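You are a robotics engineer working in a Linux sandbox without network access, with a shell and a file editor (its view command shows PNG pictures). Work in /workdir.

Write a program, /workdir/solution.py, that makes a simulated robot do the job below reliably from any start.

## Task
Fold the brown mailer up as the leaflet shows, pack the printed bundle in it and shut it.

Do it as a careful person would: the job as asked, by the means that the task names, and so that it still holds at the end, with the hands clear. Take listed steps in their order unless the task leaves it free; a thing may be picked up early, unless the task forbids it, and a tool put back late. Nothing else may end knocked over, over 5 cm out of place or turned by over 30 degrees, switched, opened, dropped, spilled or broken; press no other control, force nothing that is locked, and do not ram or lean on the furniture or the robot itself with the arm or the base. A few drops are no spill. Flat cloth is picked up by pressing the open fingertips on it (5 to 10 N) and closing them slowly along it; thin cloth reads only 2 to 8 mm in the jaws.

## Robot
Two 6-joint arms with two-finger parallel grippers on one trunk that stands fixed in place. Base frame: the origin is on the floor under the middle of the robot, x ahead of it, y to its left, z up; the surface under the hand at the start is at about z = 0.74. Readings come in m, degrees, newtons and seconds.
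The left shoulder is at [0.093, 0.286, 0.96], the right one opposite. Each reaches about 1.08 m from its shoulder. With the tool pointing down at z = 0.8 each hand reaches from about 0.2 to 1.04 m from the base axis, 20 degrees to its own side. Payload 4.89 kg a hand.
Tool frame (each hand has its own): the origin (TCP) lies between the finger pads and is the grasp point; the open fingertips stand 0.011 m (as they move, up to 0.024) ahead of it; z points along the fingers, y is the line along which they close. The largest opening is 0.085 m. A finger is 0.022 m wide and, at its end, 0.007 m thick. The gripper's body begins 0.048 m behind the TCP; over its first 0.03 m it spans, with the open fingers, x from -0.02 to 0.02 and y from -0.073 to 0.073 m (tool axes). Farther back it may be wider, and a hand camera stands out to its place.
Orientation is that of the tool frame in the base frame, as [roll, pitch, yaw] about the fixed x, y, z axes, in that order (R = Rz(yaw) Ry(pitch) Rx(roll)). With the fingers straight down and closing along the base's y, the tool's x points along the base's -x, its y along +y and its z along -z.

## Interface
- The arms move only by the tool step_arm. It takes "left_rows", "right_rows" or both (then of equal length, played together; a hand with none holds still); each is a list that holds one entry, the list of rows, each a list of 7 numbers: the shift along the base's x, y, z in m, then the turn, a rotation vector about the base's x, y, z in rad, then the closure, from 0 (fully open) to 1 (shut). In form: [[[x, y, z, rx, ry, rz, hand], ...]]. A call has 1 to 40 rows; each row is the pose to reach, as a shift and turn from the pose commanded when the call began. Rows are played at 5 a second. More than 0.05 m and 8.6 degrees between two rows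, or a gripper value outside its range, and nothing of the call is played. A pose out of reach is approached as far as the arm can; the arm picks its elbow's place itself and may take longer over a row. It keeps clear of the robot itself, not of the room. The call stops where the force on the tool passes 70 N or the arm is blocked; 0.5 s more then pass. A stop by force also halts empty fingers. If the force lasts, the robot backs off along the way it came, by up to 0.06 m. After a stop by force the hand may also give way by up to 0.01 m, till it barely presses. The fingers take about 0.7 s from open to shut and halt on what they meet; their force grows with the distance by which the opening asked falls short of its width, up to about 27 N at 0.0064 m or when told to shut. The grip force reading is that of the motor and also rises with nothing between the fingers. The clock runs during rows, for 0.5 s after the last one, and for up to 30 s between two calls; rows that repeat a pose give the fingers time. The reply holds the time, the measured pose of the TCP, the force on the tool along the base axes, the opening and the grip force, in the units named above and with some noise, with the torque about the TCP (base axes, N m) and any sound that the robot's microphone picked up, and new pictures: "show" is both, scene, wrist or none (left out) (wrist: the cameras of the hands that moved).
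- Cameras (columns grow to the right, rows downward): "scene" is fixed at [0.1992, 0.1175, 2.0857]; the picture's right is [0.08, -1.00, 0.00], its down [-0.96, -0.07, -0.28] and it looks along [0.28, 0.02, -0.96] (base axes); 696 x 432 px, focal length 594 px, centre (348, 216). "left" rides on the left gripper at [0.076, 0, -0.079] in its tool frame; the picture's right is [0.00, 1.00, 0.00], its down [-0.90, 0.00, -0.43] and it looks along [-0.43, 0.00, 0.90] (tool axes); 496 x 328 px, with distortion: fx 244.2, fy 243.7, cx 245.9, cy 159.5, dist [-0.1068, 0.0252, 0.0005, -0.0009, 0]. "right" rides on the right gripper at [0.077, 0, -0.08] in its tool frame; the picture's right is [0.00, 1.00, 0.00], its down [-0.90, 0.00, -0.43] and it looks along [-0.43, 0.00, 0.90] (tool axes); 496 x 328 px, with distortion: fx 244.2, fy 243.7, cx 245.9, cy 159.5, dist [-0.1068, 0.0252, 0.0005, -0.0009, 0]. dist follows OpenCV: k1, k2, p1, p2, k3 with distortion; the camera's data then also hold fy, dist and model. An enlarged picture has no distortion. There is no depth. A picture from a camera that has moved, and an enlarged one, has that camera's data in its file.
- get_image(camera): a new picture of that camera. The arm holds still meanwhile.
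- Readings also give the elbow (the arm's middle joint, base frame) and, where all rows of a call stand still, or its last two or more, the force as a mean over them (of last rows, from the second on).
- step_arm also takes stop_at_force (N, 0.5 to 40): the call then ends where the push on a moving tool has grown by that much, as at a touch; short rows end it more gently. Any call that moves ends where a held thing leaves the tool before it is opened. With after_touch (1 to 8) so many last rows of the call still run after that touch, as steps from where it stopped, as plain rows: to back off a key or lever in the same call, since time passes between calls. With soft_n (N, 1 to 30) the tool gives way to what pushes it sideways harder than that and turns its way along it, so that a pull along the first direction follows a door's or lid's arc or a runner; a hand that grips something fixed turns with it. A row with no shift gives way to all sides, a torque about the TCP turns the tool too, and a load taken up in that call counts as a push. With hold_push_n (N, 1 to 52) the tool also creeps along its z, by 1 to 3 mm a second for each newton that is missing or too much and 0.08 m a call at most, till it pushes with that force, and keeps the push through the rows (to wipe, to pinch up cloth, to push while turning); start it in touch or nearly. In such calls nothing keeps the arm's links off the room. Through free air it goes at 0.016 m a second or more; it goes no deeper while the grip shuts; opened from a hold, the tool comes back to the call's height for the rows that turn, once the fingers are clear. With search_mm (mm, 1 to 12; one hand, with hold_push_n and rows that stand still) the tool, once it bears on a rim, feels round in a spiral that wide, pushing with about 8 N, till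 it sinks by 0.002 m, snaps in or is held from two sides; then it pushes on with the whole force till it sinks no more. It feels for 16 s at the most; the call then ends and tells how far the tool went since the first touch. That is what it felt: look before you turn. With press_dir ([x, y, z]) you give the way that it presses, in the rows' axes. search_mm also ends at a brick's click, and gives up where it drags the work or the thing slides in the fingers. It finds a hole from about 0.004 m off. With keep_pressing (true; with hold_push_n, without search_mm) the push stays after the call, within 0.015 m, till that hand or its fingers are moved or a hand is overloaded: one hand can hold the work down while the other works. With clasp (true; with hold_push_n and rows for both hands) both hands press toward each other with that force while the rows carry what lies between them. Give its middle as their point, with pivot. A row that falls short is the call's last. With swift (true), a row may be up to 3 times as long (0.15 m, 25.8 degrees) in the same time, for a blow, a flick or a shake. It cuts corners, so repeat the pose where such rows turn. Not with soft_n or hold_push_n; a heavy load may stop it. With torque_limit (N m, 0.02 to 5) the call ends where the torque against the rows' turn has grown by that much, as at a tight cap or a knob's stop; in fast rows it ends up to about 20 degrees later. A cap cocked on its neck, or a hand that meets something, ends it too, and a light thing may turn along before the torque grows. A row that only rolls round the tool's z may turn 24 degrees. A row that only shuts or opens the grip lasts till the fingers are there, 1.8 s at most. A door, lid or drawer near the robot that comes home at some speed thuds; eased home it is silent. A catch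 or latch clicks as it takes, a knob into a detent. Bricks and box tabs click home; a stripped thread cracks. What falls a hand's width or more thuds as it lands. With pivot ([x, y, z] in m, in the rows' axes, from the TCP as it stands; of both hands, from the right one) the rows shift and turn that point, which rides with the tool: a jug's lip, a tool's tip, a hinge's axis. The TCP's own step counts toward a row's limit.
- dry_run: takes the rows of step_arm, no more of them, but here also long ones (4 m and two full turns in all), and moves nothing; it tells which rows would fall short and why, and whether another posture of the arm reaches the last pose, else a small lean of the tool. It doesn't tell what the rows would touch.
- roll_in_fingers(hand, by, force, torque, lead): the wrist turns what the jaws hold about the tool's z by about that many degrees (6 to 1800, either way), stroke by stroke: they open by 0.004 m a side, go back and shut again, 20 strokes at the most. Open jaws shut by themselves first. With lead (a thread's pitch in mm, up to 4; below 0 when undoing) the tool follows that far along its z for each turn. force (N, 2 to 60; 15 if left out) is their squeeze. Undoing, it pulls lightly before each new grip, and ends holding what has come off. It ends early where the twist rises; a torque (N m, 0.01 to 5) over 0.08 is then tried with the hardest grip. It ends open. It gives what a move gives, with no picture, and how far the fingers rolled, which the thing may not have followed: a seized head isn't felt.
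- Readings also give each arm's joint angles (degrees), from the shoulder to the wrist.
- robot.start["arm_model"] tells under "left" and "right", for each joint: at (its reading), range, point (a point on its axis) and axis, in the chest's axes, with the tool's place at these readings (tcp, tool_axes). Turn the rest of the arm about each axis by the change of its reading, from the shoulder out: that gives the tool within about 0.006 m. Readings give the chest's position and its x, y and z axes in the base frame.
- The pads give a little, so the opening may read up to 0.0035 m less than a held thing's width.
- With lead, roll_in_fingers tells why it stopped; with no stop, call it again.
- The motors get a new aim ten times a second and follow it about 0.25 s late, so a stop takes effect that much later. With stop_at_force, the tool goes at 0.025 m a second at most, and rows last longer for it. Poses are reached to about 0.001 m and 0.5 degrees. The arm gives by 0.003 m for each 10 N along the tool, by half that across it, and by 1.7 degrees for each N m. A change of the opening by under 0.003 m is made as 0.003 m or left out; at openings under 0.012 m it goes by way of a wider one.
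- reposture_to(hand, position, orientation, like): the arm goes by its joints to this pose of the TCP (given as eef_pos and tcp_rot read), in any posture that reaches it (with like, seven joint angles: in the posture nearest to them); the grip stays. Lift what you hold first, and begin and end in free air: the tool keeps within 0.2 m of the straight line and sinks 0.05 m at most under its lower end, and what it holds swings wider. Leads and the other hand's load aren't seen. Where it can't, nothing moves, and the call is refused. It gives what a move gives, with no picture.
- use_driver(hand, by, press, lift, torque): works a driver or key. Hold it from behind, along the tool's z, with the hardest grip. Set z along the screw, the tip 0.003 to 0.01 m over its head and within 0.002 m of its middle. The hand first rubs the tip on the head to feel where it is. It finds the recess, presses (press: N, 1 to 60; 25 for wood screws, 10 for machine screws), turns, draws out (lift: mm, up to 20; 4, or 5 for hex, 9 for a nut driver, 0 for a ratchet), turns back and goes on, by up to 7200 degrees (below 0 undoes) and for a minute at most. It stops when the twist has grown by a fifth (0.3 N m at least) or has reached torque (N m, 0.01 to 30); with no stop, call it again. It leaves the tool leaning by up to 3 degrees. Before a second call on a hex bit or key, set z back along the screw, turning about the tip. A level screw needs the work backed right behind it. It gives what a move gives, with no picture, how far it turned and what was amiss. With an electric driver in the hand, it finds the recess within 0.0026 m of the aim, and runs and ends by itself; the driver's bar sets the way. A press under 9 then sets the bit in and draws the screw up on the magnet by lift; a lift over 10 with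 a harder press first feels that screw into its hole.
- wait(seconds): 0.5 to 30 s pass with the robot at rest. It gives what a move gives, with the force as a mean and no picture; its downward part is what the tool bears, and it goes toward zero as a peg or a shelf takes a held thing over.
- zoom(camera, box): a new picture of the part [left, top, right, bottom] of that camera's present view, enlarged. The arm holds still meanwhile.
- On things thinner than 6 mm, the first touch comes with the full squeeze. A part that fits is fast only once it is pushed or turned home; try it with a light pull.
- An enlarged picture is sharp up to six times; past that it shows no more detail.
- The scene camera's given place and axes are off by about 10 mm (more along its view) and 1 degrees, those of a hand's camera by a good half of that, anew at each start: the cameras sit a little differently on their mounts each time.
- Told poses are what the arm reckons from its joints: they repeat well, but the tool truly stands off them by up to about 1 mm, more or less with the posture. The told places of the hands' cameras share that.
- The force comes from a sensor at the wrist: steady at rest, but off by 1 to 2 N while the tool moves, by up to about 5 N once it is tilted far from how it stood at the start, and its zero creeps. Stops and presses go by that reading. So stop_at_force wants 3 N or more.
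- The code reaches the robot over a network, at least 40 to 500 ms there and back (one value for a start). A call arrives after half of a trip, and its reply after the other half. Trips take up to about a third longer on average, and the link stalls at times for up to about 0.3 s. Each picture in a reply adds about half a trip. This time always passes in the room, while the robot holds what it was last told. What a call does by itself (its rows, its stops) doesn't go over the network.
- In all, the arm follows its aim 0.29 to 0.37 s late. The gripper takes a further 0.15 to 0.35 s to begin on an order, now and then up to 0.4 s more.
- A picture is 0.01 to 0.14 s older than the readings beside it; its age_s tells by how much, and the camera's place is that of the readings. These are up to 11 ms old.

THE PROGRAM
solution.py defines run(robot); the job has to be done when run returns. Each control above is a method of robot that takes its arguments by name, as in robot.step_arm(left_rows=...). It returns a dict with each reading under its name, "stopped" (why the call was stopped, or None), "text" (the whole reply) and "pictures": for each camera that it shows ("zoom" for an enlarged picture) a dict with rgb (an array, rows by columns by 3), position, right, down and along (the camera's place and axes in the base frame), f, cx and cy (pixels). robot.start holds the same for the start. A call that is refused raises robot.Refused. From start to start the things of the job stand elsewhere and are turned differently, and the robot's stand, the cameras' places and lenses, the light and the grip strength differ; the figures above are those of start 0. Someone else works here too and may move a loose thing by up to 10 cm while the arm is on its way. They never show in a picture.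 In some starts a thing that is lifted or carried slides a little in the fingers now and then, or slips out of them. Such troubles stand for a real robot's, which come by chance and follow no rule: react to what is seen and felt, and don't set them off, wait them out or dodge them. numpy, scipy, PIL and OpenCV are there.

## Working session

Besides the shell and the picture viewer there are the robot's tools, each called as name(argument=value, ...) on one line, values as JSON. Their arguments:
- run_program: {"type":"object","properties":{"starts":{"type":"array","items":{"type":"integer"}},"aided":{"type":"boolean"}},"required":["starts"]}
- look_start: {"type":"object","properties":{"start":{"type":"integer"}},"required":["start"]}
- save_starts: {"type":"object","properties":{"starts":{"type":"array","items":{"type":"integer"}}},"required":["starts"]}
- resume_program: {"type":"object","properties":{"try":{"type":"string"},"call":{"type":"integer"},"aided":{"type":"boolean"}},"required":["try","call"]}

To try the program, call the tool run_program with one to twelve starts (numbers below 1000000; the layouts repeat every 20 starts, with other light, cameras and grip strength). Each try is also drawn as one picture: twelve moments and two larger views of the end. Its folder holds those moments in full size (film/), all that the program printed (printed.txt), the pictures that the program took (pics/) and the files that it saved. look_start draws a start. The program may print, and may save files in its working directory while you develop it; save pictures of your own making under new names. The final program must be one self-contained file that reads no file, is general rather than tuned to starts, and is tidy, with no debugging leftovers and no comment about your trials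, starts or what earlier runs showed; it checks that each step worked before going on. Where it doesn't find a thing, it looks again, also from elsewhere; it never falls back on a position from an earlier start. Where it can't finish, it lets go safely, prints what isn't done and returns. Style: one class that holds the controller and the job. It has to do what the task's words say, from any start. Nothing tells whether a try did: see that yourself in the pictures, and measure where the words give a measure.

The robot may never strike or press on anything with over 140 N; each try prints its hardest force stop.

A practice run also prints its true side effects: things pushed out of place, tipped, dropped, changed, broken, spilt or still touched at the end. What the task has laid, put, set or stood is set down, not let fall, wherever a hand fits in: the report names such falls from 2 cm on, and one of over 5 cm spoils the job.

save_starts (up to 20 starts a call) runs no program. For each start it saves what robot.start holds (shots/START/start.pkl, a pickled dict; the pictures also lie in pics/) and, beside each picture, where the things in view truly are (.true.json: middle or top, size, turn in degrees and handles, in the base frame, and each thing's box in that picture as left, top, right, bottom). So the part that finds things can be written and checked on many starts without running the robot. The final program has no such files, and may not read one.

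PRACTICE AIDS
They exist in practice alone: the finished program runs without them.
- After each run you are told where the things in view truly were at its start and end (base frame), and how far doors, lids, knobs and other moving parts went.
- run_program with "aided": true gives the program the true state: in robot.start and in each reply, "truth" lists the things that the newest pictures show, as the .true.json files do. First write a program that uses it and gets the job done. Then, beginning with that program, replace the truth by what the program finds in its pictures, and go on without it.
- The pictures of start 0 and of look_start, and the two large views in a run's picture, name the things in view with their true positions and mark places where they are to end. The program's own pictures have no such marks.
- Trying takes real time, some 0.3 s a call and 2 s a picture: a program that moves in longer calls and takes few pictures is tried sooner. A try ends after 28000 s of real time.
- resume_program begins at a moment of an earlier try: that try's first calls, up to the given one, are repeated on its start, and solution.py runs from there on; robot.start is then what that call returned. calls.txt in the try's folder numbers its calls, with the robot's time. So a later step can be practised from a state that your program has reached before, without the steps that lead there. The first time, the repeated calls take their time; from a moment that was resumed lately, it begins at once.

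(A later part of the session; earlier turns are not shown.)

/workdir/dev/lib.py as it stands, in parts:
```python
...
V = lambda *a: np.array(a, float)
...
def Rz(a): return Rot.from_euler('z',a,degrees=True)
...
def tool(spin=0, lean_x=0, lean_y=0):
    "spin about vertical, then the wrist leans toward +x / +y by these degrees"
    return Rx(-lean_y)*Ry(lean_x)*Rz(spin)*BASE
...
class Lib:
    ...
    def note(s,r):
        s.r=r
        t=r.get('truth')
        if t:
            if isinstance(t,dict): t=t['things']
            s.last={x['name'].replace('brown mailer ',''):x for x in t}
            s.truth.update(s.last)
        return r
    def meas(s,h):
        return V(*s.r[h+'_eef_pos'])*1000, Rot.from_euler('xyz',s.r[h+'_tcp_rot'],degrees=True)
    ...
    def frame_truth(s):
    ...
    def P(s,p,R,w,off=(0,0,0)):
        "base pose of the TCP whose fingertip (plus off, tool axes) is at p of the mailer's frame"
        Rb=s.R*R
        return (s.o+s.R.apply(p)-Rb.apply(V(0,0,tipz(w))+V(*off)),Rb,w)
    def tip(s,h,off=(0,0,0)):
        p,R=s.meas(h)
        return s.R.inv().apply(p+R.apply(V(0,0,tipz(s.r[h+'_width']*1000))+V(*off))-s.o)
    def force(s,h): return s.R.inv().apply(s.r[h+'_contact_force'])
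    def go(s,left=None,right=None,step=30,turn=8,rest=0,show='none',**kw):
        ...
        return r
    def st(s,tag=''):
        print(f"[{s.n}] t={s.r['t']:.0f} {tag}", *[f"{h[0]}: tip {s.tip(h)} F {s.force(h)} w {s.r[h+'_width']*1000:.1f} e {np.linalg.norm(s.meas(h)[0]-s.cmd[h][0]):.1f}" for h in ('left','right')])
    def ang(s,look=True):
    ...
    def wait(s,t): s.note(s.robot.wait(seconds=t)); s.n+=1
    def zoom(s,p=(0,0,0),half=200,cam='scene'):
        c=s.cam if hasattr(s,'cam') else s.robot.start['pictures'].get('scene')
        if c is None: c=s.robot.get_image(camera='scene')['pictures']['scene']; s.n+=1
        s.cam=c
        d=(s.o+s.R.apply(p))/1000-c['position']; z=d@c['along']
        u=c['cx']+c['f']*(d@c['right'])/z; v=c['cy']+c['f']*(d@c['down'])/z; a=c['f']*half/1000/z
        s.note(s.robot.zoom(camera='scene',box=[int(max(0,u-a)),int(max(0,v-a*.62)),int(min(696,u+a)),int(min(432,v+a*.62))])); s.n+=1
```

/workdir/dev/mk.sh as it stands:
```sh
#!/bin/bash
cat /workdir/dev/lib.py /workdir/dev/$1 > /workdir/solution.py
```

resume_program(try="003_start4", call=28, aided=true)

```text
start 4: the program ran to its end; ended at 72 s after 11 calls; force stops 0; side effects: pk box is still touched; picture: runs/004_start4/film.png
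truly, at the start (base frame, m): brown mailer middle [0.452, 0.171, 0.741], turned -97.0 degrees; printed bundle middle [0.529, -0.143, 0.766], turned -156.0 degrees; brown mailer inside top [0.456, 0.17, 0.743], turned -97.0 degrees; bundle board middle [0.529, -0.143, 0.743], turned 114.0 degrees; brown mailer right lid wing middle [0.589, 0.017, 0.741], turned to 0.0 degrees (shut 90.0, open 0.0); brown mailer right back ear middle [0.51, 0.016, 0.741], turned to 0.0 degrees (shut 90.0, open 0.0); brown mailer right inner wall middle [0.425, -0.04, 0.741], turned to 0.0 degrees (shut 90.0, open 0.0); brown mailer right wall top middle [0.429, -0.012, 0.741], turned to 0.0 degrees (shut 90.0, open 0.0); brown mailer right outer wall middle [0.433, 0.018, 0.741], turned to -0.0 degrees (shut 90.0, open 0.0); brown mailer left back ear middle [0.547, 0.306, 0.741], turned to 0.0 degrees (shut 90.0, open 0.0); brown mailer left lid wing middle [0.623, 0.285, 0.741], turned to 0.0 degrees (shut 90.0, open 0.0); brown mailer left outer wall middle [0.472, 0.324, 0.741], turned to -0.0 degrees (shut 90.0, open 0.0); brown mailer left wall top middle [0.476, 0.353, 0.741], turned to 0.0 degrees (shut 90.0, open 0.0); brown mailer left inner wall middle [0.479, 0.382, 0.741], turned to 0.0 degrees (shut 90.0, open 0.0); brown mailer right front ear middle [0.358, 0.036, 0.741], turned to -0.0 degrees (shut 90.0, open 0.0); mailer leaflet middle [0.826, 0.299, 0.873], turned -84.0 degrees
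truly, at the end (base frame, m): brown mailer middle [0.454, 0.171, 0.741], turned -97.0 degrees; printed bundle middle [0.529, -0.143, 0.766], turned -156.0 degrees; brown mailer inside top [0.458, 0.17, 0.743], turned -97.0 degrees; brown mailer left outer wall middle [0.472, 0.324, 0.742], turned to 0.0 degrees (shut 90.0, open 0.0); brown mailer front wall middle [0.376, 0.18, 0.742], turned to 0.1 degrees (shut 90.0, open 0.0); brown mailer left back ear middle [0.547, 0.307, 0.742], turned to 0.0 degrees (shut 90.0, open 0.0); brown mailer left wall top middle [0.475, 0.353, 0.742], turned to -0.0 degrees (shut 90.0, open 0.0); brown mailer left front ear middle [0.395, 0.325, 0.742], turned to 0.0 degrees (shut 90.0, open 0.0); brown mailer right front ear middle [0.36, 0.035, 0.742], turned to 0.0 degrees (shut 90.0, open 0.0); brown mailer back wall middle [0.531, 0.162, 0.741], turned to -0.0 degrees (shut 90.0, open 0.0); brown mailer left inner wall middle [0.479, 0.382, 0.742], turned to -0.0 degrees (shut 90.0, open 0.0); brown mailer left lid wing middle [0.624, 0.287, 0.742], turned to 0.0 degrees (shut 90.0, open 0.0); brown mailer right outer wall middle [0.436, 0.018, 0.742], turned to 0.0 degrees (shut 90.0, open 0.0); brown mailer lid middle [0.607, 0.153, 0.741], turned to 0.0 degrees (shut 90.0, open 0.0); brown mailer right wall top middle [0.432, -0.012, 0.742], turned to -0.0 degrees (shut 90.0, open 0.0); brown mailer right inner wall middle [0.429, -0.041, 0.742], turned to -0.0 degrees (shut 90.0, open 0.0)
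truly, parts that move: brown mailer right lid wing turns from 90 (shut) to 0 (open) degrees: 0 at the start, 0 to 0 on the way, 0 at the end; brown mailer right back ear turns from 90 (shut) to 0 (open) degrees: 0 at the start, 0 to 0 on the way, 0 at the end; brown mailer right inner wall turns from 90 (shut) to 0 (open) degrees: 0 at the start, 0 to 0 on the way, -0 at the end; brown mailer right wall top turns from 90 (shut) to 0 (open) degrees: 0 at the start, 0 to 0 on the way, -0 at the end; brown mailer right outer wall turns from 90 (shut) to 0 (open) degrees: -0 at the start, -0 to -0 on the way, 0 at the end; brown mailer left back ear turns from 90 (shut) to 0 (open) degrees: 0 at the start, 0 to 0 on the way, 0 at the end; brown mailer left lid wing turns from 90 (shut) to 0 (open) degrees: 0 at the start, 0 to 0 on the way, 0 at the end; brown mailer left outer wall turns from 90 (shut) to 0 (open) degrees: -0 at the start, -0 to -0 on the way, 0 at the end
[1] t=50 down l: tip [-79.6  10.2   3.8] F [-1.   0.2  9.7] w 0.0 e 1.9 r: tip [  60.2 -120.4    1.6] F [ 0.8 -0.4  0.4] w 0.0 e 0.6
[2] t=53 touch l: tip [-79.9  10.5   3.9] F [-1.5  0.9  9.6] w 0.0 e 2.0 r: tip [  59.7 -113.9    1.3] F [ 0.6 -0.8  0.5] w 0.0 e 0.3
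      (array([-0.1,  1. ,  1. ]), -97.0, 0) {'LOW': 0.0, 'FW': 0.0, 'LBE': 0.0, 'LWT': -0.0, 'RFE': 0.0, 'LFE': 0.0, 'BW': 0.0, 'LIW': -0.0, 'ROW': 0.0, 'LLW': 0.0, 'RWT': -0.0, 'L': 0.0, 'RIW': -0.0}
[3] t=55 a=4 l: tip [-79.9  10.6   3.9] F [-1.6  1.1  9.5] w 0.0 e 2.0 r: tip [  60.  -113.2    4.4] F [ 0.7 -0.2 -0.3] w 0.0 e 0.3
      (array([-0.3,  2. ,  1. ]), -97.0, 0) {'LOW': 0.0, 'FW': 0.1, 'LBE': 0.0, 'LWT': -0.0, 'RFE': 0.0, 'LFE': 0.0, 'BW': 0.0, 'LIW': -0.0, 'ROW': 0.0, 'LLW': 0.0, 'RWT': -0.0, 'L': 0.0, 'RIW': -0.0}
[4] t=57 a=8 l: tip [-79.9  10.7   3.9] F [-1.5  1.6  9.5] w 0.0 e 2.1 r: tip [  60.1 -113.3    7.5] F [ 0.6 -0.1 -0.5] w 0.0 e 0.9
      (array([-0.3,  2. ,  1. ]), -97.0, 0) {'LOW': 0.0, 'FW': 0.1, 'LBE': 0.0, 'LWT': -0.0, 'RFE': 0.0, 'LFE': 0.0, 'BW': -0.0, 'LIW': -0.0, 'ROW': 0.0, 'LLW': 0.0, 'L': 0.0, 'RWT': -0.0, 'RIW': -0.0}
[5] t=60 a=15 l: tip [-79.9  10.7   3.9] F [-1.6  1.3  9.6] w 0.0 e 2.1 r: tip [  59.6 -111.6   14.3] F [-0.2  0.5 -0.4] w 0.0 e 0.4
      (array([-0.3,  2. ,  1. ]), -97.0, 0) {'LOW': 0.0, 'FW': 0.1, 'LBE': 0.0, 'LWT': -0.0, 'RFE': 0.0, 'LFE': 0.0, 'BW': -0.0, 'LIW': -0.0, 'ROW': 0.0, 'LLW': 0.0, 'L': 0.0, 'RWT': -0.0, 'RIW': -0.0}
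[6] t=63 a=25 l: tip [-79.9  10.7   3.9] F [-1.7  1.5  9.4] w 0.0 e 2.1 r: tip [  59.7 -108.5   22.4] F [ 0.1 -0.3 -0.4] w 0.0 e 0.4
      (array([-0.3,  2. ,  1. ]), -97.0, 0) {'LOW': 0.0, 'FW': 0.1, 'LBE': 0.0, 'LWT': -0.0, 'RFE': 0.0, 'LFE': 0.0, 'BW': -0.0, 'LIW': -0.0, 'ROW': 0.0, 'LLW': 0.0, 'L': 0.0, 'RWT': -0.0, 'RIW': -0.0}
[7] t=66 release l: tip [-79.9  10.7   3.9] F [-1.6  1.2  9.6] w 0.0 e 2.1 r: tip [  59.9 -117.8   21.7] F [0.4 0.2 0. ] w 0.0 e 0.4
      (array([-0.3,  2. ,  1. ]), -97.0, 0) {'LOW': 0.0, 'FW': 0.1, 'LBE': 0.0, 'LWT': -0.0, 'LFE': 0.0, 'RFE': 0.0, 'BW': -0.0, 'LIW': -0.0, 'LLW': 0.0, 'ROW': 0.0, 'L': 0.0, 'RWT': -0.0, 'RIW': -0.0}
      (array([-0.3,  2. ,  1. ]), -97.0, 0) {'LOW': 0.0, 'FW': 0.1, 'LBE': 0.0, 'LWT': -0.0, 'LFE': 0.0, 'RFE': 0.0, 'BW': -0.0, 'LIW': -0.0, 'LLW': 0.0, 'ROW': 0.0, 'L': 0.0, 'RWT': -0.0, 'RIW': -0.0}
```

```bash
cd /workdir; python3 - <<'E'
s=open('dev/lib.py').read()
s=s.replace("""        print(f"[{s.n}] t={s.r['t']:.0f} {tag}", *[f"{h[0]}: tip {s.tip(h)} F {s.force(h)} w {s.r[h+'_width']*1000:.1f} e {np.linalg.norm(s.meas(h)[0]-s.cmd[h][0]):.1f}" for h in ('left','right')])""",
"""        f=lambda v:','.join(f'{x:.1f}' for x in v)
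        print(f"[{s.n}] {tag}", *[f"{h[0].upper()} {f(s.tip(h))} F {f(s.force(h))} w{s.r[h+'_width']*1000:.0f} e{np.linalg.norm(s.meas(h)[0]-s.cmd[h][0]):.0f} |" for h in ('left','right') if h[0] in hands],s.angs())
    def angs(s):
        m=s.last.get('brown mailer')
        t='' if not m else 'box '+','.join(f'{x:.0f}' for x in s.R.inv().apply(V(*m['centre'])*1000-s.o))+f" y{m['yaw']:.0f} t{m['tilt']} "
        A={''.join(w[0] for w in k.split()).upper():v['now'] for k,v in s.last.items() if 'now' in v}
        return t+' '.join(f'{k}={A[k]:.0f}' for k in 'FW BW L TF LLW RLW LFE LBE RFE RBE LOW LWT LIW ROW RWT RIW'.split() if k in A and abs(A[k])>=.5)""")
s=s.replace("def st(s,tag=''):","def st(s,tag='',hands='lr'):")
open('dev/lib.py','w').write(s)
E
cat > dev/e2.py <<'E'
def run(robot):
    s=Lib(robot); s.o=V(452,171,740); s.R=Rz(-97.24)
    R=tool(0,10,-0); L=tool(0,-25,10); R=tool(); X=30
    s.go(left=s.P((X,25,10),L,0),right=s.P((X,-120,10),R,0),rest=2); s.st('over')
    s.go(left=s.P((X,25,0),L,0),right=s.P((X,-120,1.2),R,0),step=2,rest=3); s.st('down')
    def arc(a,r=53):
        a=np.radians(a); return s.P((X,-51.3-r*np.cos(a)-11,1.2+r*np.sin(a)),R,0)
    s.go(right=arc(0,51.5),step=1,rest=3); s.st('touch')
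    for a in (4,8,15,25):
        s.go(right=arc(a,51),step=1,rest=3); s.st(f'a={a}','r')
    s.note(robot.get_image(camera='right'))
    s.go(right=s.P((X,-118,22),R,0),step=2,rest=3); s.st('release','r')
    s.wait(5); s.st('','r')
    s.note(robot.get_image(camera='right'))
    s.note(robot.get_image(camera='left'))
E
dev/mk.sh e2.py
```

```text
(no output)
```

resume_program(try="003_start4", call=28, aided=true)

```text
start 4: the program ran to its end; ended at 74 s after 12 calls; force stops 0; side effects: pk box is still touched; picture: runs/005_start4/film.png
truly, at the start (base frame, m): brown mailer middle [0.452, 0.171, 0.741], turned -97.0 degrees; printed bundle middle [0.529, -0.143, 0.766], turned -156.0 degrees; brown mailer inside top [0.456, 0.17, 0.743], turned -97.0 degrees; bundle board middle [0.529, -0.143, 0.743], turned 114.0 degrees; brown mailer right lid wing middle [0.589, 0.017, 0.741], turned to 0.0 degrees (shut 90.0, open 0.0); brown mailer right back ear middle [0.51, 0.016, 0.741], turned to 0.0 degrees (shut 90.0, open 0.0); brown mailer right inner wall middle [0.425, -0.04, 0.741], turned to 0.0 degrees (shut 90.0, open 0.0); brown mailer right wall top middle [0.429, -0.012, 0.741], turned to 0.0 degrees (shut 90.0, open 0.0); brown mailer right outer wall middle [0.433, 0.018, 0.741], turned to -0.0 degrees (shut 90.0, open 0.0); brown mailer left back ear middle [0.547, 0.306, 0.741], turned to 0.0 degrees (shut 90.0, open 0.0); brown mailer left lid wing middle [0.623, 0.285, 0.741], turned to 0.0 degrees (shut 90.0, open 0.0); brown mailer left outer wall middle [0.472, 0.324, 0.741], turned to -0.0 degrees (shut 90.0, open 0.0); brown mailer left wall top middle [0.476, 0.353, 0.741], turned to 0.0 degrees (shut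 90.0, open 0.0); brown mailer left inner wall middle [0.479, 0.382, 0.741], turned to 0.0 degrees (shut 90.0, open 0.0); brown mailer right front ear middle [0.358, 0.036, 0.741], turned to -0.0 degrees (shut 90.0, open 0.0); mailer leaflet middle [0.826, 0.299, 0.873], turned -84.0 degrees
truly, at the end (base frame, m): brown mailer middle [0.453, 0.171, 0.741], turned -97.0 degrees; printed bundle middle [0.529, -0.143, 0.766], turned -156.0 degrees; brown mailer inside top [0.457, 0.17, 0.743], turned -97.0 degrees; brown mailer back wall middle [0.53, 0.161, 0.742], turned to 0.0 degrees (shut 90.0, open 0.0); brown mailer front wall middle [0.376, 0.181, 0.742], turned to 0.0 degrees (shut 90.0, open 0.0); brown mailer lid middle [0.606, 0.151, 0.742], turned to -0.0 degrees (shut 90.0, open 0.0); brown mailer right front ear middle [0.358, 0.035, 0.742], turned to 0.0 degrees (shut 90.0, open 0.0); brown mailer right back ear middle [0.51, 0.016, 0.742], turned to 0.0 degrees (shut 90.0, open 0.0); brown mailer right outer wall middle [0.433, 0.018, 0.742], turned to 0.0 degrees (shut 90.0, open 0.0); brown mailer right wall top middle [0.429, -0.012, 0.742], turned to -0.0 degrees (shut 90.0, open 0.0); brown mailer right lid wing middle [0.59, 0.017, 0.742], turned to 0.0 degrees (shut 90.0, open 0.0); brown mailer left outer wall middle [0.472, 0.324, 0.742], turned to 0.0 degrees (shut 90.0, open 0.0); brown mailer left front ear middle [0.395, 0.326, 0.742], turned to 0.0 degrees (shut 90.0, open 0.0); brown mailer right inner wall middle [0.426, -0.04, 0.742], turned to -0.0 degrees (shut 90.0, open 0.0); brown mailer left lid wing middle [0.624, 0.285, 0.742], turned to 0.0 degrees (shut 90.0, open 0.0); brown mailer tuck flap middle [0.678, 0.142, 0.741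], turned to 0.0 degrees (shut 90.0, open 0.0)
truly, parts that move: brown mailer right lid wing turns from 90 (shut) to 0 (open) degrees: 0 at the start, 0 to 0 on the way, 0 at the end; brown mailer right back ear turns from 90 (shut) to 0 (open) degrees: 0 at the start, 0 to 0 on the way, 0 at the end; brown mailer right inner wall turns from 90 (shut) to 0 (open) degrees: 0 at the start, 0 to 0 on the way, -0 at the end; brown mailer right wall top turns from 90 (shut) to 0 (open) degrees: 0 at the start, 0 to 0 on the way, -0 at the end; brown mailer right outer wall turns from 90 (shut) to 0 (open) degrees: -0 at the start, -0 to -0 on the way, 0 at the end; brown mailer left back ear turns from 90 (shut) to 0 (open) degrees: 0 at the start, 0 to 0 on the way, 0 at the end; brown mailer left lid wing turns from 90 (shut) to 0 (open) degrees: 0 at the start, 0 to 0 on the way, 0 at the end; brown mailer left outer wall turns from 90 (shut) to 0 (open) degrees: -0 at the start, -0 to -0 on the way, 0 at the end
[1] over L 29.9,25.1,9.0 F -1.2,1.4,2.3 w0 e1 | R 30.1,-119.8,9.9 F 0.9,0.1,-0.1 w0 e0 | box 0,0,1 y-97 t0 
[2] down L 29.4,25.1,4.9 F -1.2,-3.2,19.5 w0 e5 | R 30.1,-120.3,1.2 F 0.3,-0.1,-0.7 w0 e0 | box 0,0,1 y-97 t0 
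[3] touch L 29.5,25.3,4.9 F -1.2,-2.5,19.1 w0 e5 | R 30.2,-115.0,1.3 F 0.1,-2.5,-0.3 w0 e1 | box 0,0,1 y-97 t0 
[4] a=4 R 29.6,-113.4,4.9 F 0.8,0.1,-0.5 w0 e0 | box -0,1,1 y-97 t0 
[5] a=8 R 29.9,-112.8,8.1 F 0.5,-0.0,-0.4 w0 e0 | box -0,1,1 y-97 t0 
[6] a=15 R 29.6,-111.8,14.2 F 0.7,0.4,-0.5 w0 e0 | box -0,1,1 y-97 t0 
[7] a=25 R 29.9,-108.2,23.0 F 0.2,0.6,-0.7 w0 e0 | box -0,1,1 y-97 t0 
[8] release R 29.8,-117.7,22.4 F 0.4,0.3,-0.1 w0 e1 | box -0,1,1 y-97 t0 
[9]  R 29.8,-117.7,22.4 F 0.2,0.3,-0.4 w0 e1 | box -0,1,1 y-97 t0
```

```bash
cd /workdir; cat > dev/e2.py <<'E'
def run(robot):
    s=Lib(robot); s.o=V(452,171,740); s.R=Rz(-97.24)
    L=tool(0,-25,10); R=tool(); X=30
    s.cmd['left']=s.P((X,25,0),L,0)
    s.go(left=s.P((X,25,-3),L,0),right=s.P((X,-120,1.2),R,0),step=2,rest=1); s.st('down')
    def arc(a,r=53):
        a=np.radians(a); return s.P((X,-51.3-r*np.cos(a)-11,0.8+r*np.sin(a)),R,0)
    s.go(right=arc(0,48),step=2,rest=0); s.st('touch')
    for a in (3,6,10,15):
        s.go(right=arc(a,47),step=2,rest=0); s.st(f'a={a}','r')
    s.note(robot.get_image(camera='right'))
    s.wait(3); s.st('','r')
E
dev/mk.sh e2.py
```

```text
(no output)
```

resume_program(try="005_start4", call=30, aided=true)

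```text
start 4: the program ran to its end; ended at 64 s after 8 calls; force stops 0; side effects: pk box is still touched; picture: runs/006_start4/film.png
truly, at the start (base frame, m): brown mailer middle [0.452, 0.171, 0.741], turned -97.0 degrees; printed bundle middle [0.529, -0.143, 0.766], turned -156.0 degrees; brown mailer inside top [0.456, 0.17, 0.743], turned -97.0 degrees; bundle board middle [0.529, -0.143, 0.743], turned 114.0 degrees; brown mailer right lid wing middle [0.589, 0.017, 0.741], turned to 0.0 degrees (shut 90.0, open 0.0); brown mailer right back ear middle [0.51, 0.016, 0.741], turned to 0.0 degrees (shut 90.0, open 0.0); brown mailer right inner wall middle [0.425, -0.04, 0.741], turned to 0.0 degrees (shut 90.0, open 0.0); brown mailer right wall top middle [0.429, -0.012, 0.741], turned to 0.0 degrees (shut 90.0, open 0.0); brown mailer right outer wall middle [0.433, 0.018, 0.741], turned to -0.0 degrees (shut 90.0, open 0.0); brown mailer left back ear middle [0.547, 0.306, 0.741], turned to 0.0 degrees (shut 90.0, open 0.0); brown mailer left lid wing middle [0.623, 0.285, 0.741], turned to 0.0 degrees (shut 90.0, open 0.0); brown mailer left outer wall middle [0.472, 0.324, 0.741], turned to -0.0 degrees (shut 90.0, open 0.0); brown mailer left wall top middle [0.476, 0.353, 0.741], turned to 0.0 degrees (shut 90.0, open 0.0); brown mailer left inner wall middle [0.479, 0.382, 0.741], turned to 0.0 degrees (shut 90.0, open 0.0); brown mailer right front ear middle [0.358, 0.036, 0.741], turned to -0.0 degrees (shut 90.0, open 0.0); mailer leaflet middle [0.826, 0.299, 0.873], turned -84.0 degrees
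truly, at the end (base frame, m): brown mailer middle [0.455, 0.17, 0.741], turned -97.0 degrees; printed bundle middle [0.529, -0.143, 0.766], turned -156.0 degrees; brown mailer inside top [0.459, 0.17, 0.743], turned -97.0 degrees; brown mailer front wall middle [0.378, 0.18, 0.742], turned to 0.7 degrees (shut 90.0, open 0.0); brown mailer back wall middle [0.533, 0.161, 0.742], turned to 0.1 degrees (shut 90.0, open 0.0); brown mailer right front ear middle [0.362, 0.034, 0.742], turned to 0.0 degrees (shut 90.0, open 0.0); brown mailer lid middle [0.609, 0.152, 0.742], turned to -0.0 degrees (shut 90.0, open 0.0); brown mailer right back ear middle [0.514, 0.016, 0.742], turned to 0.1 degrees (shut 90.0, open 0.0); brown mailer right outer wall middle [0.437, 0.017, 0.742], turned to 0.0 degrees (shut 90.0, open 0.0); brown mailer right wall top middle [0.433, -0.012, 0.742], turned to -0.0 degrees (shut 90.0, open 0.0); brown mailer left back ear middle [0.549, 0.306, 0.742], turned to 0.1 degrees (shut 90.0, open 0.0); brown mailer right lid wing middle [0.593, 0.018, 0.742], turned to 0.0 degrees (shut 90.0, open 0.0); brown mailer left outer wall middle [0.474, 0.323, 0.742], turned to 0.0 degrees (shut 90.0, open 0.0); brown mailer left front ear middle [0.397, 0.325, 0.742], turned to 0.0 degrees (shut 90.0, open 0.0); brown mailer right inner wall middle [0.43, -0.041, 0.742], turned to -0.0 degrees (shut 90.0, open 0.0); brown mailer left lid wing middle [0.626, 0.286, 0.742], turned to 0.0 degrees (shut 90.0, open 0.0)
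truly, parts that move: brown mailer right lid wing turns from 90 (shut) to 0 (open) degrees: 0 at the start, 0 to 0 on the way, 0 at the end; brown mailer right back ear turns from 90 (shut) to 0 (open) degrees: 0 at the start, 0 to 0.1 on the way, 0.1 at the end; brown mailer right inner wall turns from 90 (shut) to 0 (open) degrees: 0 at the start, 0 to 0 on the way, -0 at the end; brown mailer right wall top turns from 90 (shut) to 0 (open) degrees: 0 at the start, 0 to 0 on the way, -0 at the end; brown mailer right outer wall turns from 90 (shut) to 0 (open) degrees: -0 at the start, -0 to -0 on the way, 0 at the end; brown mailer left back ear turns from 90 (shut) to 0 (open) degrees: 0 at the start, 0 to 0.1 on the way, 0.1 at the end; brown mailer left lid wing turns from 90 (shut) to 0 (open) degrees: 0 at the start, 0 to 0 on the way, 0 at the end; brown mailer left outer wall turns from 90 (shut) to 0 (open) degrees: -0 at the start, -0 to -0 on the way, 0 at the end
[1] down L 29.5,25.3,4.8 F -1.4,-4.8,25.8 w0 e8 | R 29.8,-119.9,1.3 F 0.7,-0.0,-0.1 w0 e0 | box 0,0,1 y-97 t0 
[2] touch L 28.8,27.1,4.5 F -2.8,-0.1,23.6 w0 e8 | R 29.7,-112.9,0.8 F 0.7,-7.3,1.0 w0 e2 | box -0,3,1 y-97 t0 
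[3] a=3 R 29.9,-112.3,2.4 F 0.4,-7.4,-1.4 w0 e3 | box -0,3,1 y-97 t0 FW=2
[4] a=6 R 30.0,-111.9,4.3 F 0.0,-7.5,-2.2 w0 e3 | box -0,3,2 y-97 t0 FW=4
[5] a=10 R 29.2,-107.9,9.4 F 0.3,0.4,-0.2 w0 e1 | box 1,3,1 y-97 t0 FW=1
[6] a=15 R 29.9,-107.6,13.1 F 0.9,0.1,-0.5 w0 e0 | box 1,3,1 y-97 t0 FW=1
[7]  R 29.9,-107.6,13.1 F 0.7,-0.1,-0.5 w0 e0 | box 1,3,1 y-97 t0 FW=1
```

```bash
cd /workdir; cat > dev/e2.py <<'E'
def run(robot):
    s=Lib(robot); s.o=V(452,171,740); s.R=Rz(-97.24)
    L=tool(0,-25,10); R=tool(); X=30
    s.cmd['left']=s.P((X,25,0),L,0)
    s.go(left=s.P((X,25,-5),L,0),right=s.P((X,-120,1.2),R,0),step=2,rest=1); s.st('down')
    def arc(a,r=53):
        a=np.radians(a); return s.P((X,-51.3-r*np.cos(a)-11,0.8+r*np.sin(a)),R,0)
    s.go(right=arc(0,52),step=2,rest=0); s.st('touch')
    s.go(right=arc(0,46),left=s.P((X,19,-5),L,0),step=2,rest=0); s.st('touch')
    for a in (3,6,10,15,20,30,40):
        s.go(right=arc(a,46),step=2,rest=0); s.st(f'a={a}','lr')
    s.note(robot.get_image(camera='right'))
    s.wait(3); s.st('','r')
E
dev/mk.sh e2.py
```

```text
(no output)
```

resume_program(try="005_start4", call=30, aided=true)

```text
start 4: the program ran to its end; ended at 70 s after 12 calls; force stops 0; side effects: pk box is still touched; picture: runs/007_start4/film.png
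truly, at the start (base frame, m): brown mailer middle [0.452, 0.171, 0.741], turned -97.0 degrees; printed bundle middle [0.529, -0.143, 0.766], turned -156.0 degrees; brown mailer inside top [0.456, 0.17, 0.743], turned -97.0 degrees; bundle board middle [0.529, -0.143, 0.743], turned 114.0 degrees; brown mailer right lid wing middle [0.589, 0.017, 0.741], turned to 0.0 degrees (shut 90.0, open 0.0); brown mailer right back ear middle [0.51, 0.016, 0.741], turned to 0.0 degrees (shut 90.0, open 0.0); brown mailer right inner wall middle [0.425, -0.04, 0.741], turned to 0.0 degrees (shut 90.0, open 0.0); brown mailer right wall top middle [0.429, -0.012, 0.741], turned to 0.0 degrees (shut 90.0, open 0.0); brown mailer right outer wall middle [0.433, 0.018, 0.741], turned to -0.0 degrees (shut 90.0, open 0.0); brown mailer left back ear middle [0.547, 0.306, 0.741], turned to 0.0 degrees (shut 90.0, open 0.0); brown mailer left lid wing middle [0.623, 0.285, 0.741], turned to 0.0 degrees (shut 90.0, open 0.0); brown mailer left outer wall middle [0.472, 0.324, 0.741], turned to -0.0 degrees (shut 90.0, open 0.0); brown mailer left wall top middle [0.476, 0.353, 0.741], turned to 0.0 degrees (shut 90.0, open 0.0); brown mailer left inner wall middle [0.479, 0.382, 0.741], turned to 0.0 degrees (shut 90.0, open 0.0); brown mailer right front ear middle [0.358, 0.036, 0.741], turned to -0.0 degrees (shut 90.0, open 0.0); mailer leaflet middle [0.826, 0.299, 0.873], turned -84.0 degrees
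truly, at the end (base frame, m): brown mailer middle [0.454, 0.171, 0.741], turned -97.0 degrees; printed bundle middle [0.529, -0.143, 0.766], turned -156.0 degrees; brown mailer inside top [0.458, 0.17, 0.743], turned -97.0 degrees; brown mailer back wall middle [0.531, 0.161, 0.742], turned to 0.1 degrees (shut 90.0, open 0.0); brown mailer front wall middle [0.376, 0.18, 0.742], turned to 0.0 degrees (shut 90.0, open 0.0); brown mailer right front ear middle [0.36, 0.035, 0.742], turned to 0.0 degrees (shut 90.0, open 0.0); brown mailer lid middle [0.607, 0.152, 0.742], turned to 0.1 degrees (shut 90.0, open 0.0); brown mailer right back ear middle [0.512, 0.016, 0.742], turned to 0.0 degrees (shut 90.0, open 0.0); brown mailer right outer wall middle [0.435, 0.018, 0.742], turned to 0.5 degrees (shut 90.0, open 0.0); brown mailer right wall top middle [0.431, -0.012, 0.742], turned to -0.0 degrees (shut 90.0, open 0.0); brown mailer left back ear middle [0.547, 0.307, 0.742], turned to 0.0 degrees (shut 90.0, open 0.0); brown mailer right lid wing middle [0.591, 0.018, 0.742], turned to 0.0 degrees (shut 90.0, open 0.0); brown mailer left outer wall middle [0.472, 0.324, 0.742], turned to 0.6 degrees (shut 90.0, open 0.0); brown mailer left front ear middle [0.395, 0.325, 0.742], turned to 0.0 degrees (shut 90.0, open 0.0); brown mailer right inner wall middle [0.428, -0.041, 0.742], turned to -0.0 degrees (shut 90.0, open 0.0); brown mailer left lid wing middle [0.624, 0.286, 0.742], turned to 0.0 degrees (shut 90.0, open 0.0)
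truly, parts that move: brown mailer right lid wing turns from 90 (shut) to 0 (open) degrees: 0 at the start, 0 to 0 on the way, 0 at the end; brown mailer right back ear turns from 90 (shut) to 0 (open) degrees: 0 at the start, 0 to 0 on the way, 0 at the end; brown mailer right inner wall turns from 90 (shut) to 0 (open) degrees: 0 at the start, 0 to 0 on the way, -0 at the end; brown mailer right wall top turns from 90 (shut) to 0 (open) degrees: 0 at the start, 0 to 0 on the way, -0 at the end; brown mailer right outer wall turns from 90 (shut) to 0 (open) degrees: -0 at the start, -0 to 0.5 on the way, 0.5 at the end; brown mailer left back ear turns from 90 (shut) to 0 (open) degrees: 0 at the start, 0 to 0 on the way, 0 at the end; brown mailer left lid wing turns from 90 (shut) to 0 (open) degrees: 0 at the start, 0 to 0 on the way, 0 at the end; brown mailer left outer wall turns from 90 (shut) to 0 (open) degrees: -0 at the start, -0 to 0.6 on the way, 0.6 at the end
[1] down L 29.5,25.2,4.7 F -1.4,-6.7,31.8 w0 e10 | R 29.9,-120.0,1.4 F 0.8,-0.3,-0.5 w0 e0 | box 0,0,1 y-97 t0 
[2] touch L 29.5,25.3,4.7 F -1.2,-6.2,31.3 w0 e10 | R 29.7,-115.3,0.7 F -0.4,-2.5,-0.3 w0 e1 | box 0,0,1 y-97 t0 
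[3] touch L 29.5,25.4,4.6 F -0.2,11.7,25.8 w0 e11 | R 29.8,-114.9,1.2 F -0.0,-20.3,2.1 w0 e6 | box 0,0,1 y-97 t0 
[4] a=3 L 29.3,25.3,4.6 F -0.8,10.9,25.2 w0 e11 | R 30.1,-114.1,2.2 F -0.5,-17.6,-0.5 w0 e5 | box -0,1,1 y-97 t0 FW=1
[5] a=6 L 29.3,25.4,4.6 F -0.9,11.0,25.5 w0 e11 | R 30.2,-114.1,4.4 F -0.4,-16.9,-1.3 w0 e6 | box -0,1,1 y-97 t0 FW=4
[6] a=10 L 29.3,25.4,4.6 F -0.7,10.9,25.3 w0 e11 | R 30.1,-113.5,7.1 F 0.2,-16.6,-2.2 w0 e6 | box -0,1,2 y-97 t0 FW=7
[7] a=15 L 29.3,25.6,4.8 F -0.7,11.2,25.7 w0 e11 | R 30.0,-112.8,11.3 F -0.6,-17.1,-2.7 w0 e6 | box -0,1,2 y-97 t0 FW=10 BW=0
[8] a=20 L 29.4,25.9,4.9 F -0.3,12.3,25.6 w0 e12 | R 30.3,-112.0,15.1 F -0.6,-18.4,-2.0 w0 e6 | box 1,2,2 y-97 t1 FW=12 BW=1
[9] a=30 L 29.2,26.1,4.7 F -2.4,10.2,28.8 w0 e12 | R 30.2,-104.7,23.4 F -0.0,2.5,0.4 w0 e2 | box -0,2,1 y-97 t0 LOW=1 ROW=0
[10] a=40 L 29.0,25.4,4.6 F -1.3,10.8,26.4 w0 e11 | R 29.6,-97.5,30.6 F 0.7,0.3,-0.2 w0 e0 | box -0,2,1 y-97 t0 LOW=1 ROW=0
[11]  R 29.6,-97.6,30.4 F 0.6,0.1,-0.5 w0 e0 | box -0,2,1 y-97 t0 LOW=1 ROW=0
```

```bash
cd /workdir; cat > dev/e2.py <<'E'
def run(robot):
    s=Lib(robot); s.o=V(452,171,740); s.R=Rz(-97.24)
    L=tool(0,-25,10); R=tool(); X=30
    s.cmd['left']=s.P((X,25,0),L,0)
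    s.go(left=s.P((X,25,-5),L,0),right=s.P((X,-117,0),R,0),step=3,rest=1); s.st('down')
    def arc(a,r=53):
        a=np.radians(a); return s.P((X,-51.3-r*np.cos(a)-11,0.0+r*np.sin(a)),R,0)
    s.go(right=[arc(0,46)]+[arc(a,46) for a in (8,18,28,38,48)],left=s.P((X,19,-5),L,0),step=10,rest=0); s.st('touch')
    s.note(robot.get_image(camera='right'))
    s.go(right=s.P((X,-120,38),R,0)); s.st('off')
    s.wait(3); s.st('','r')
    s.wait(10); s.st('','r')
E
dev/mk.sh e2.py
```

```text
(no output)
```

resume_program(try="005_start4", call=30, aided=true)

```text
start 4: the program ran to its end; ended at 71 s after 6 calls; force stops 0; side effects: pk box is still touched; picture: runs/008_start4/film.png
truly, at the start (base frame, m): brown mailer middle [0.452, 0.171, 0.741], turned -97.0 degrees; printed bundle middle [0.529, -0.143, 0.766], turned -156.0 degrees; brown mailer inside top [0.456, 0.17, 0.743], turned -97.0 degrees; bundle board middle [0.529, -0.143, 0.743], turned 114.0 degrees; brown mailer right lid wing middle [0.589, 0.017, 0.741], turned to 0.0 degrees (shut 90.0, open 0.0); brown mailer right back ear middle [0.51, 0.016, 0.741], turned to 0.0 degrees (shut 90.0, open 0.0); brown mailer right inner wall middle [0.425, -0.04, 0.741], turned to 0.0 degrees (shut 90.0, open 0.0); brown mailer right wall top middle [0.429, -0.012, 0.741], turned to 0.0 degrees (shut 90.0, open 0.0); brown mailer right outer wall middle [0.433, 0.018, 0.741], turned to -0.0 degrees (shut 90.0, open 0.0); brown mailer left back ear middle [0.547, 0.306, 0.741], turned to 0.0 degrees (shut 90.0, open 0.0); brown mailer left lid wing middle [0.623, 0.285, 0.741], turned to 0.0 degrees (shut 90.0, open 0.0); brown mailer left outer wall middle [0.472, 0.324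, 0.741], turned to -0.0 degrees (shut 90.0, open 0.0); brown mailer left wall top middle [0.476, 0.353, 0.741], turned to 0.0 degrees (shut 90.0, open 0.0); brown mailer left inner wall middle [0.479, 0.382, 0.741], turned to 0.0 degrees (shut 90.0, open 0.0); brown mailer right front ear middle [0.358, 0.036, 0.741], turned to -0.0 degrees (shut 90.0, open 0.0); mailer leaflet middle [0.826, 0.299, 0.873], turned -84.0 degrees
truly, at the end (base frame, m): brown mailer middle [0.454, 0.171, 0.741], turned -97.0 degrees; printed bundle middle [0.529, -0.143, 0.766], turned -156.0 degrees; brown mailer inside top [0.458, 0.17, 0.743], turned -97.0 degrees; brown mailer back wall middle [0.532, 0.161, 0.742], turned to 0.2 degrees (shut 90.0, open 0.0); brown mailer front wall middle [0.377, 0.18, 0.742], turned to 0.0 degrees (shut 90.0, open 0.0); brown mailer lid middle [0.607, 0.152, 0.742], turned to 0.1 degrees (shut 90.0, open 0.0); brown mailer right back ear middle [0.513, 0.016, 0.742], turned to 0.2 degrees (shut 90.0, open 0.0); brown mailer right outer wall middle [0.436, 0.018, 0.742], turned to 0.5 degrees (shut 90.0, open 0.0); brown mailer right front ear middle [0.361, 0.034, 0.742], turned to 0.0 degrees (shut 90.0, open 0.0); brown mailer right wall top middle [0.432, -0.012, 0.742], turned to -0.0 degrees (shut 90.0, open 0.0); brown mailer left back ear middle [0.547, 0.307, 0.742], turned to 0.0 degrees (shut 90.0, open 0.0); brown mailer right lid wing middle [0.592, 0.018, 0.742], turned to 0.0 degrees (shut 90.0, open 0.0); brown mailer left outer wall middle [0.472, 0.323, 0.742], turned to 0.5 degrees (shut 90.0, open 0.0); brown mailer left front ear middle [0.395, 0.325, 0.742], turned to -0.0 degrees (shut 90.0, open 0.0); brown mailer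 right inner wall middle [0.429, -0.041, 0.742], turned to -0.0 degrees (shut 90.0, open 0.0); brown mailer left lid wing middle [0.624, 0.286, 0.742], turned to 0.0 degrees (shut 90.0, open 0.0)
truly, parts that move: brown mailer right lid wing turns from 90 (shut) to 0 (open) degrees: 0 at the start, 0 to 0 on the way, 0 at the end; brown mailer right back ear turns from 90 (shut) to 0 (open) degrees: 0 at the start, 0 to 0.2 on the way, 0.2 at the end; brown mailer right inner wall turns from 90 (shut) to 0 (open) degrees: 0 at the start, 0 to 0 on the way, -0 at the end; brown mailer right wall top turns from 90 (shut) to 0 (open) degrees: 0 at the start, 0 to 0 on the way, -0 at the end; brown mailer right outer wall turns from 90 (shut) to 0 (open) degrees: -0 at the start, -0 to 0.5 on the way, 0.5 at the end; brown mailer left back ear turns from 90 (shut) to 0 (open) degrees: 0 at the start, 0 to 0 on the way, 0 at the end; brown mailer left lid wing turns from 90 (shut) to 0 (open) degrees: 0 at the start, 0 to 0 on the way, 0 at the end; brown mailer left outer wall turns from 90 (shut) to 0 (open) degrees: -0 at the start, -0 to 0.5 on the way, 0.5 at the end
[1] down L 29.5,25.2,4.7 F -1.5,-6.4,31.5 w0 e10 | R 29.7,-116.5,0.3 F 0.8,0.0,-0.5 w0 e1 | box 0,0,1 y-97 t0 
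[2] touch L 28.9,25.8,4.6 F -3.1,11.0,25.7 w0 e12 | R 29.4,-93.0,34.5 F 0.8,0.3,-0.5 w0 e1 | box -0,2,1 y-97 t0 LOW=0 ROW=0
[3] off L 28.9,25.8,4.7 F -3.0,11.5,25.2 w0 e12 | R 29.9,-119.8,38.0 F 0.1,0.6,-0.2 w0 e0 | box -0,2,1 y-97 t0 LOW=0 ROW=0
[4]  R 29.7,-120.2,38.2 F -0.0,0.3,-0.2 w0 e0 | box -0,2,1 y-97 t0 LOW=0 ROW=0
[5]  R 29.7,-120.2,38.2 F -0.2,0.5,0.0 w0 e0 | box -0,2,1 y-97 t0 LOW=0 ROW=0
```

```bash
cd /workdir; cat > dev/vis.py <<'E'
import numpy as np, cv2, json, glob
def load(png):
    c=json.load(open(png[:-4]+'.json')); c={k:(np.array(v) if isinstance(v,list) else v) for k,v in c.items()}
    c['rgb']=cv2.imread(png)[...,::-1].copy(); return c
def project(c,P):
    d=np.asarray(P,float)/1000-c['position']; z=d@c['along']; x=d@c['right']/z; y=d@c['down']/z
    ok=z>0.02
    if 'dist' in c:
        k1,k2,p1,p2,k3=c['dist']; r=x*x+y*y; g=1+r*(k1+r*(k2+r*k3)); ok=ok&(r<2.5)
        x,y=x*g+2*p1*x*y+p2*(r+2*x*x),y*g+p1*(r+2*y*y)+2*p2*x*y
    return np.where(ok,c['cx']+c['f']*x,-1e3),np.where(ok,c['cy']+c.get('fy',c['f'])*y,-1e3)
def rect(c,o,yaw,xr,yr,z=743,res=1.0):
    X,Y=np.meshgrid(np.arange(xr[0],xr[1],res),np.arange(yr[1],yr[0],-res)); a=np.radians(yaw)
    P=np.stack([o[0]+X*np.cos(a)-Y*np.sin(a),o[1]+X*np.sin(a)+Y*np.cos(a),np.full_like(X,z)],-1)
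    u,v=project(c,P); return cv2.remap(c['rgb'],u.astype('f4'),v.astype('f4'),cv2.INTER_LINEAR)
def grid(im,xr,yr,res,d=50):
    im=im.copy()
    for x in range(int(np.ceil(xr[0]/d)*d),int(xr[1]),d):
        u=int((x-xr[0])/res); im[::4,u]=(0,255,255); cv2.putText(im,str(x),(u+2,10),0,.35,(0,255,255),1)
    for y in range(int(np.floor(yr[0]/d)*d+d),int(yr[1]),d):
        v=int((yr[1]-y)/res); im[v,::4]=(0,255,255); cv2.putText(im,str(y),(2,v-2),0,.35,(0,255,255),1)
    return im
E
cat > dev/t.py <<'E'
from vis import *
import pickle
ims=[]
for s in range(20):
    c=pickle.load(open(f'/workdir/shots/{s}/start.pkl','rb'))['pictures']['scene']
    im=rect(c,(0,0),-90,(-600,450),(150,900),740,3.0); im=np.clip(im*(115/im[im>0].mean()),0,255).astype('u1')
    im=grid(im,(-600,450),(150,900),3.0,100); cv2.putText(im,str(s),(30,40),0,.8,(255,255,0),2); ims.append(im)
cv2.imwrite('a.png',np.vstack([np.hstack(ims[i:i+4]) for i in range(0,20,4)])[...,::-1])
E
cd dev; python3 t.py
```

```text
(no output)
```

View /workdir/dev/a.png

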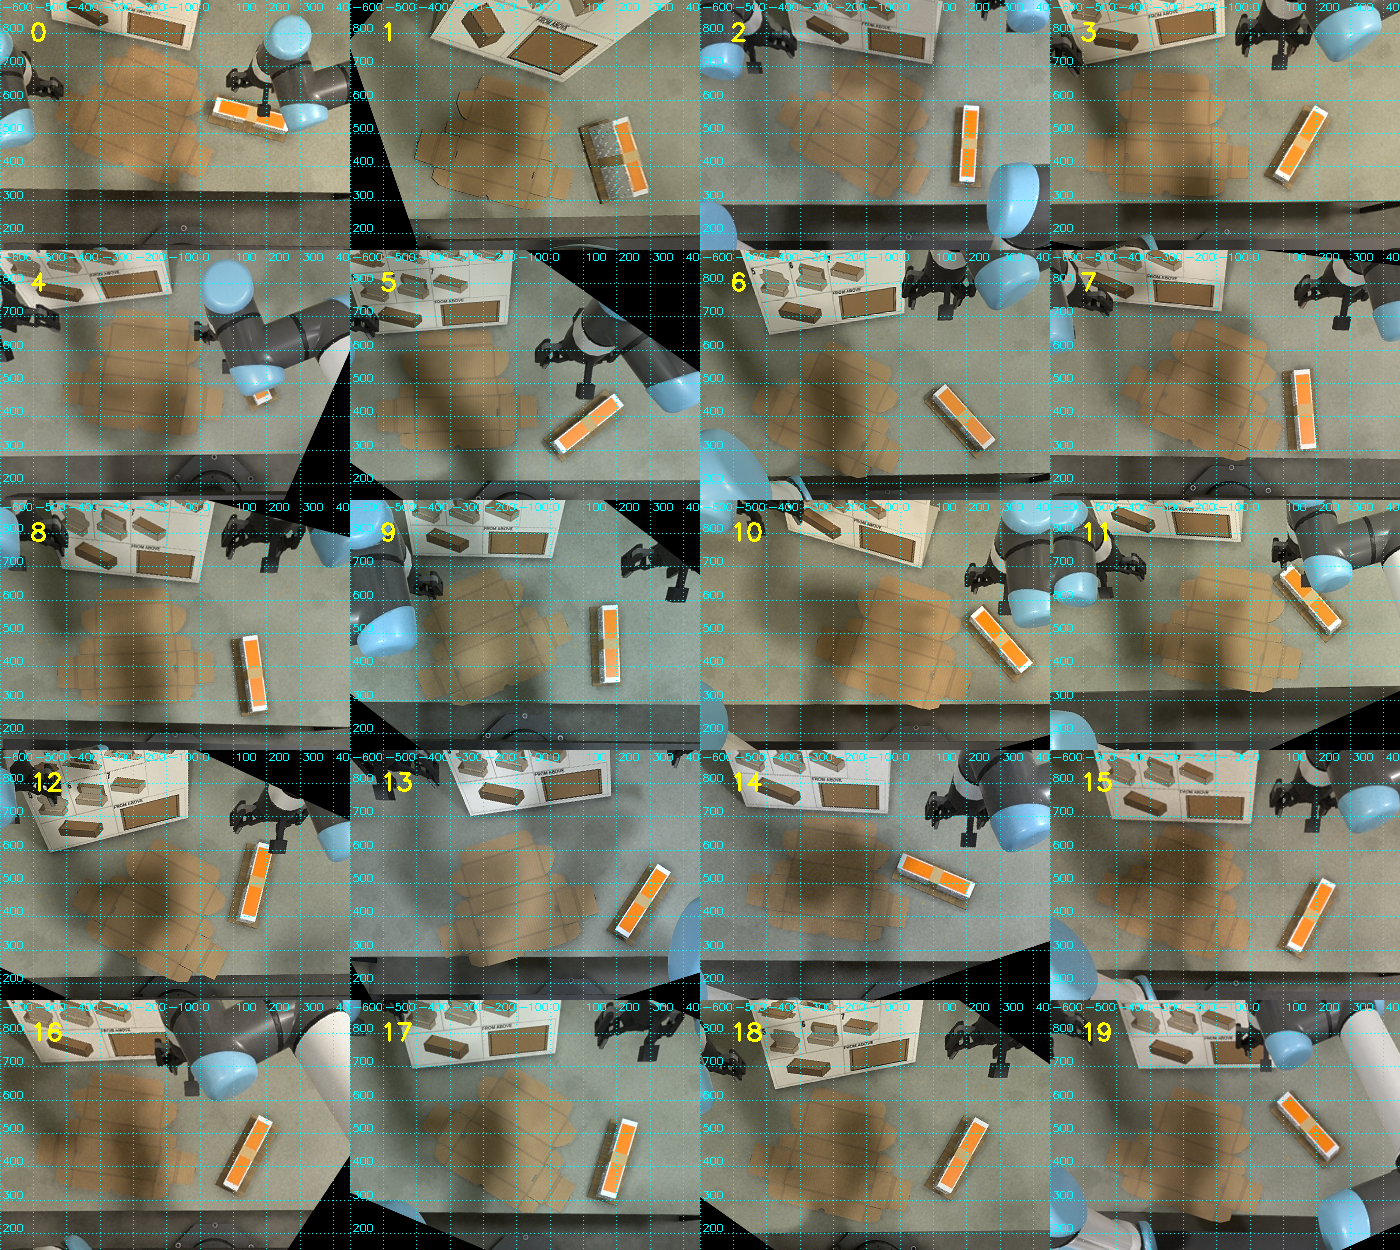

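```bash
cd /workdir; cat > dev/e3.py <<'E'
def run(robot):
    s=Lib(robot); s.frame_truth()
    L=tool()
    s.go(left=[s.P((0,20,60),L,85),s.P((0,20,8),L,85)]); s.go(left=s.P((0,20,0),L,85),step=3,rest=1); s.st('down','l')
    s.o=V(280+104-25,150,740); s.R=Rz(-90)
    s.go(left=s.P((0,20,0),L,85),step=8,turn=2); s.st('dragged','l')
    s.go(left=s.P((0,20,30),L,85)); s.frame_truth()
    L=tool(0,-25,10); X=30; R=tool(0,0,0)
    s.go(left=s.P((X,25,15),L,0),right=s.P((X,-140,100),R,0),rest=2); s.st('over')
    s.go(left=s.P((X,25,-2),L,0),right=s.P((X,-135,10),R,0),step=10,rest=1); s.st('down')
    R=tool(0,0,-20)
    s.go(right=s.P((X,-125,-10),R,0),show='both'); s.st('under')
E
dev/mk.sh e3.py
```

```text
(no output)
```

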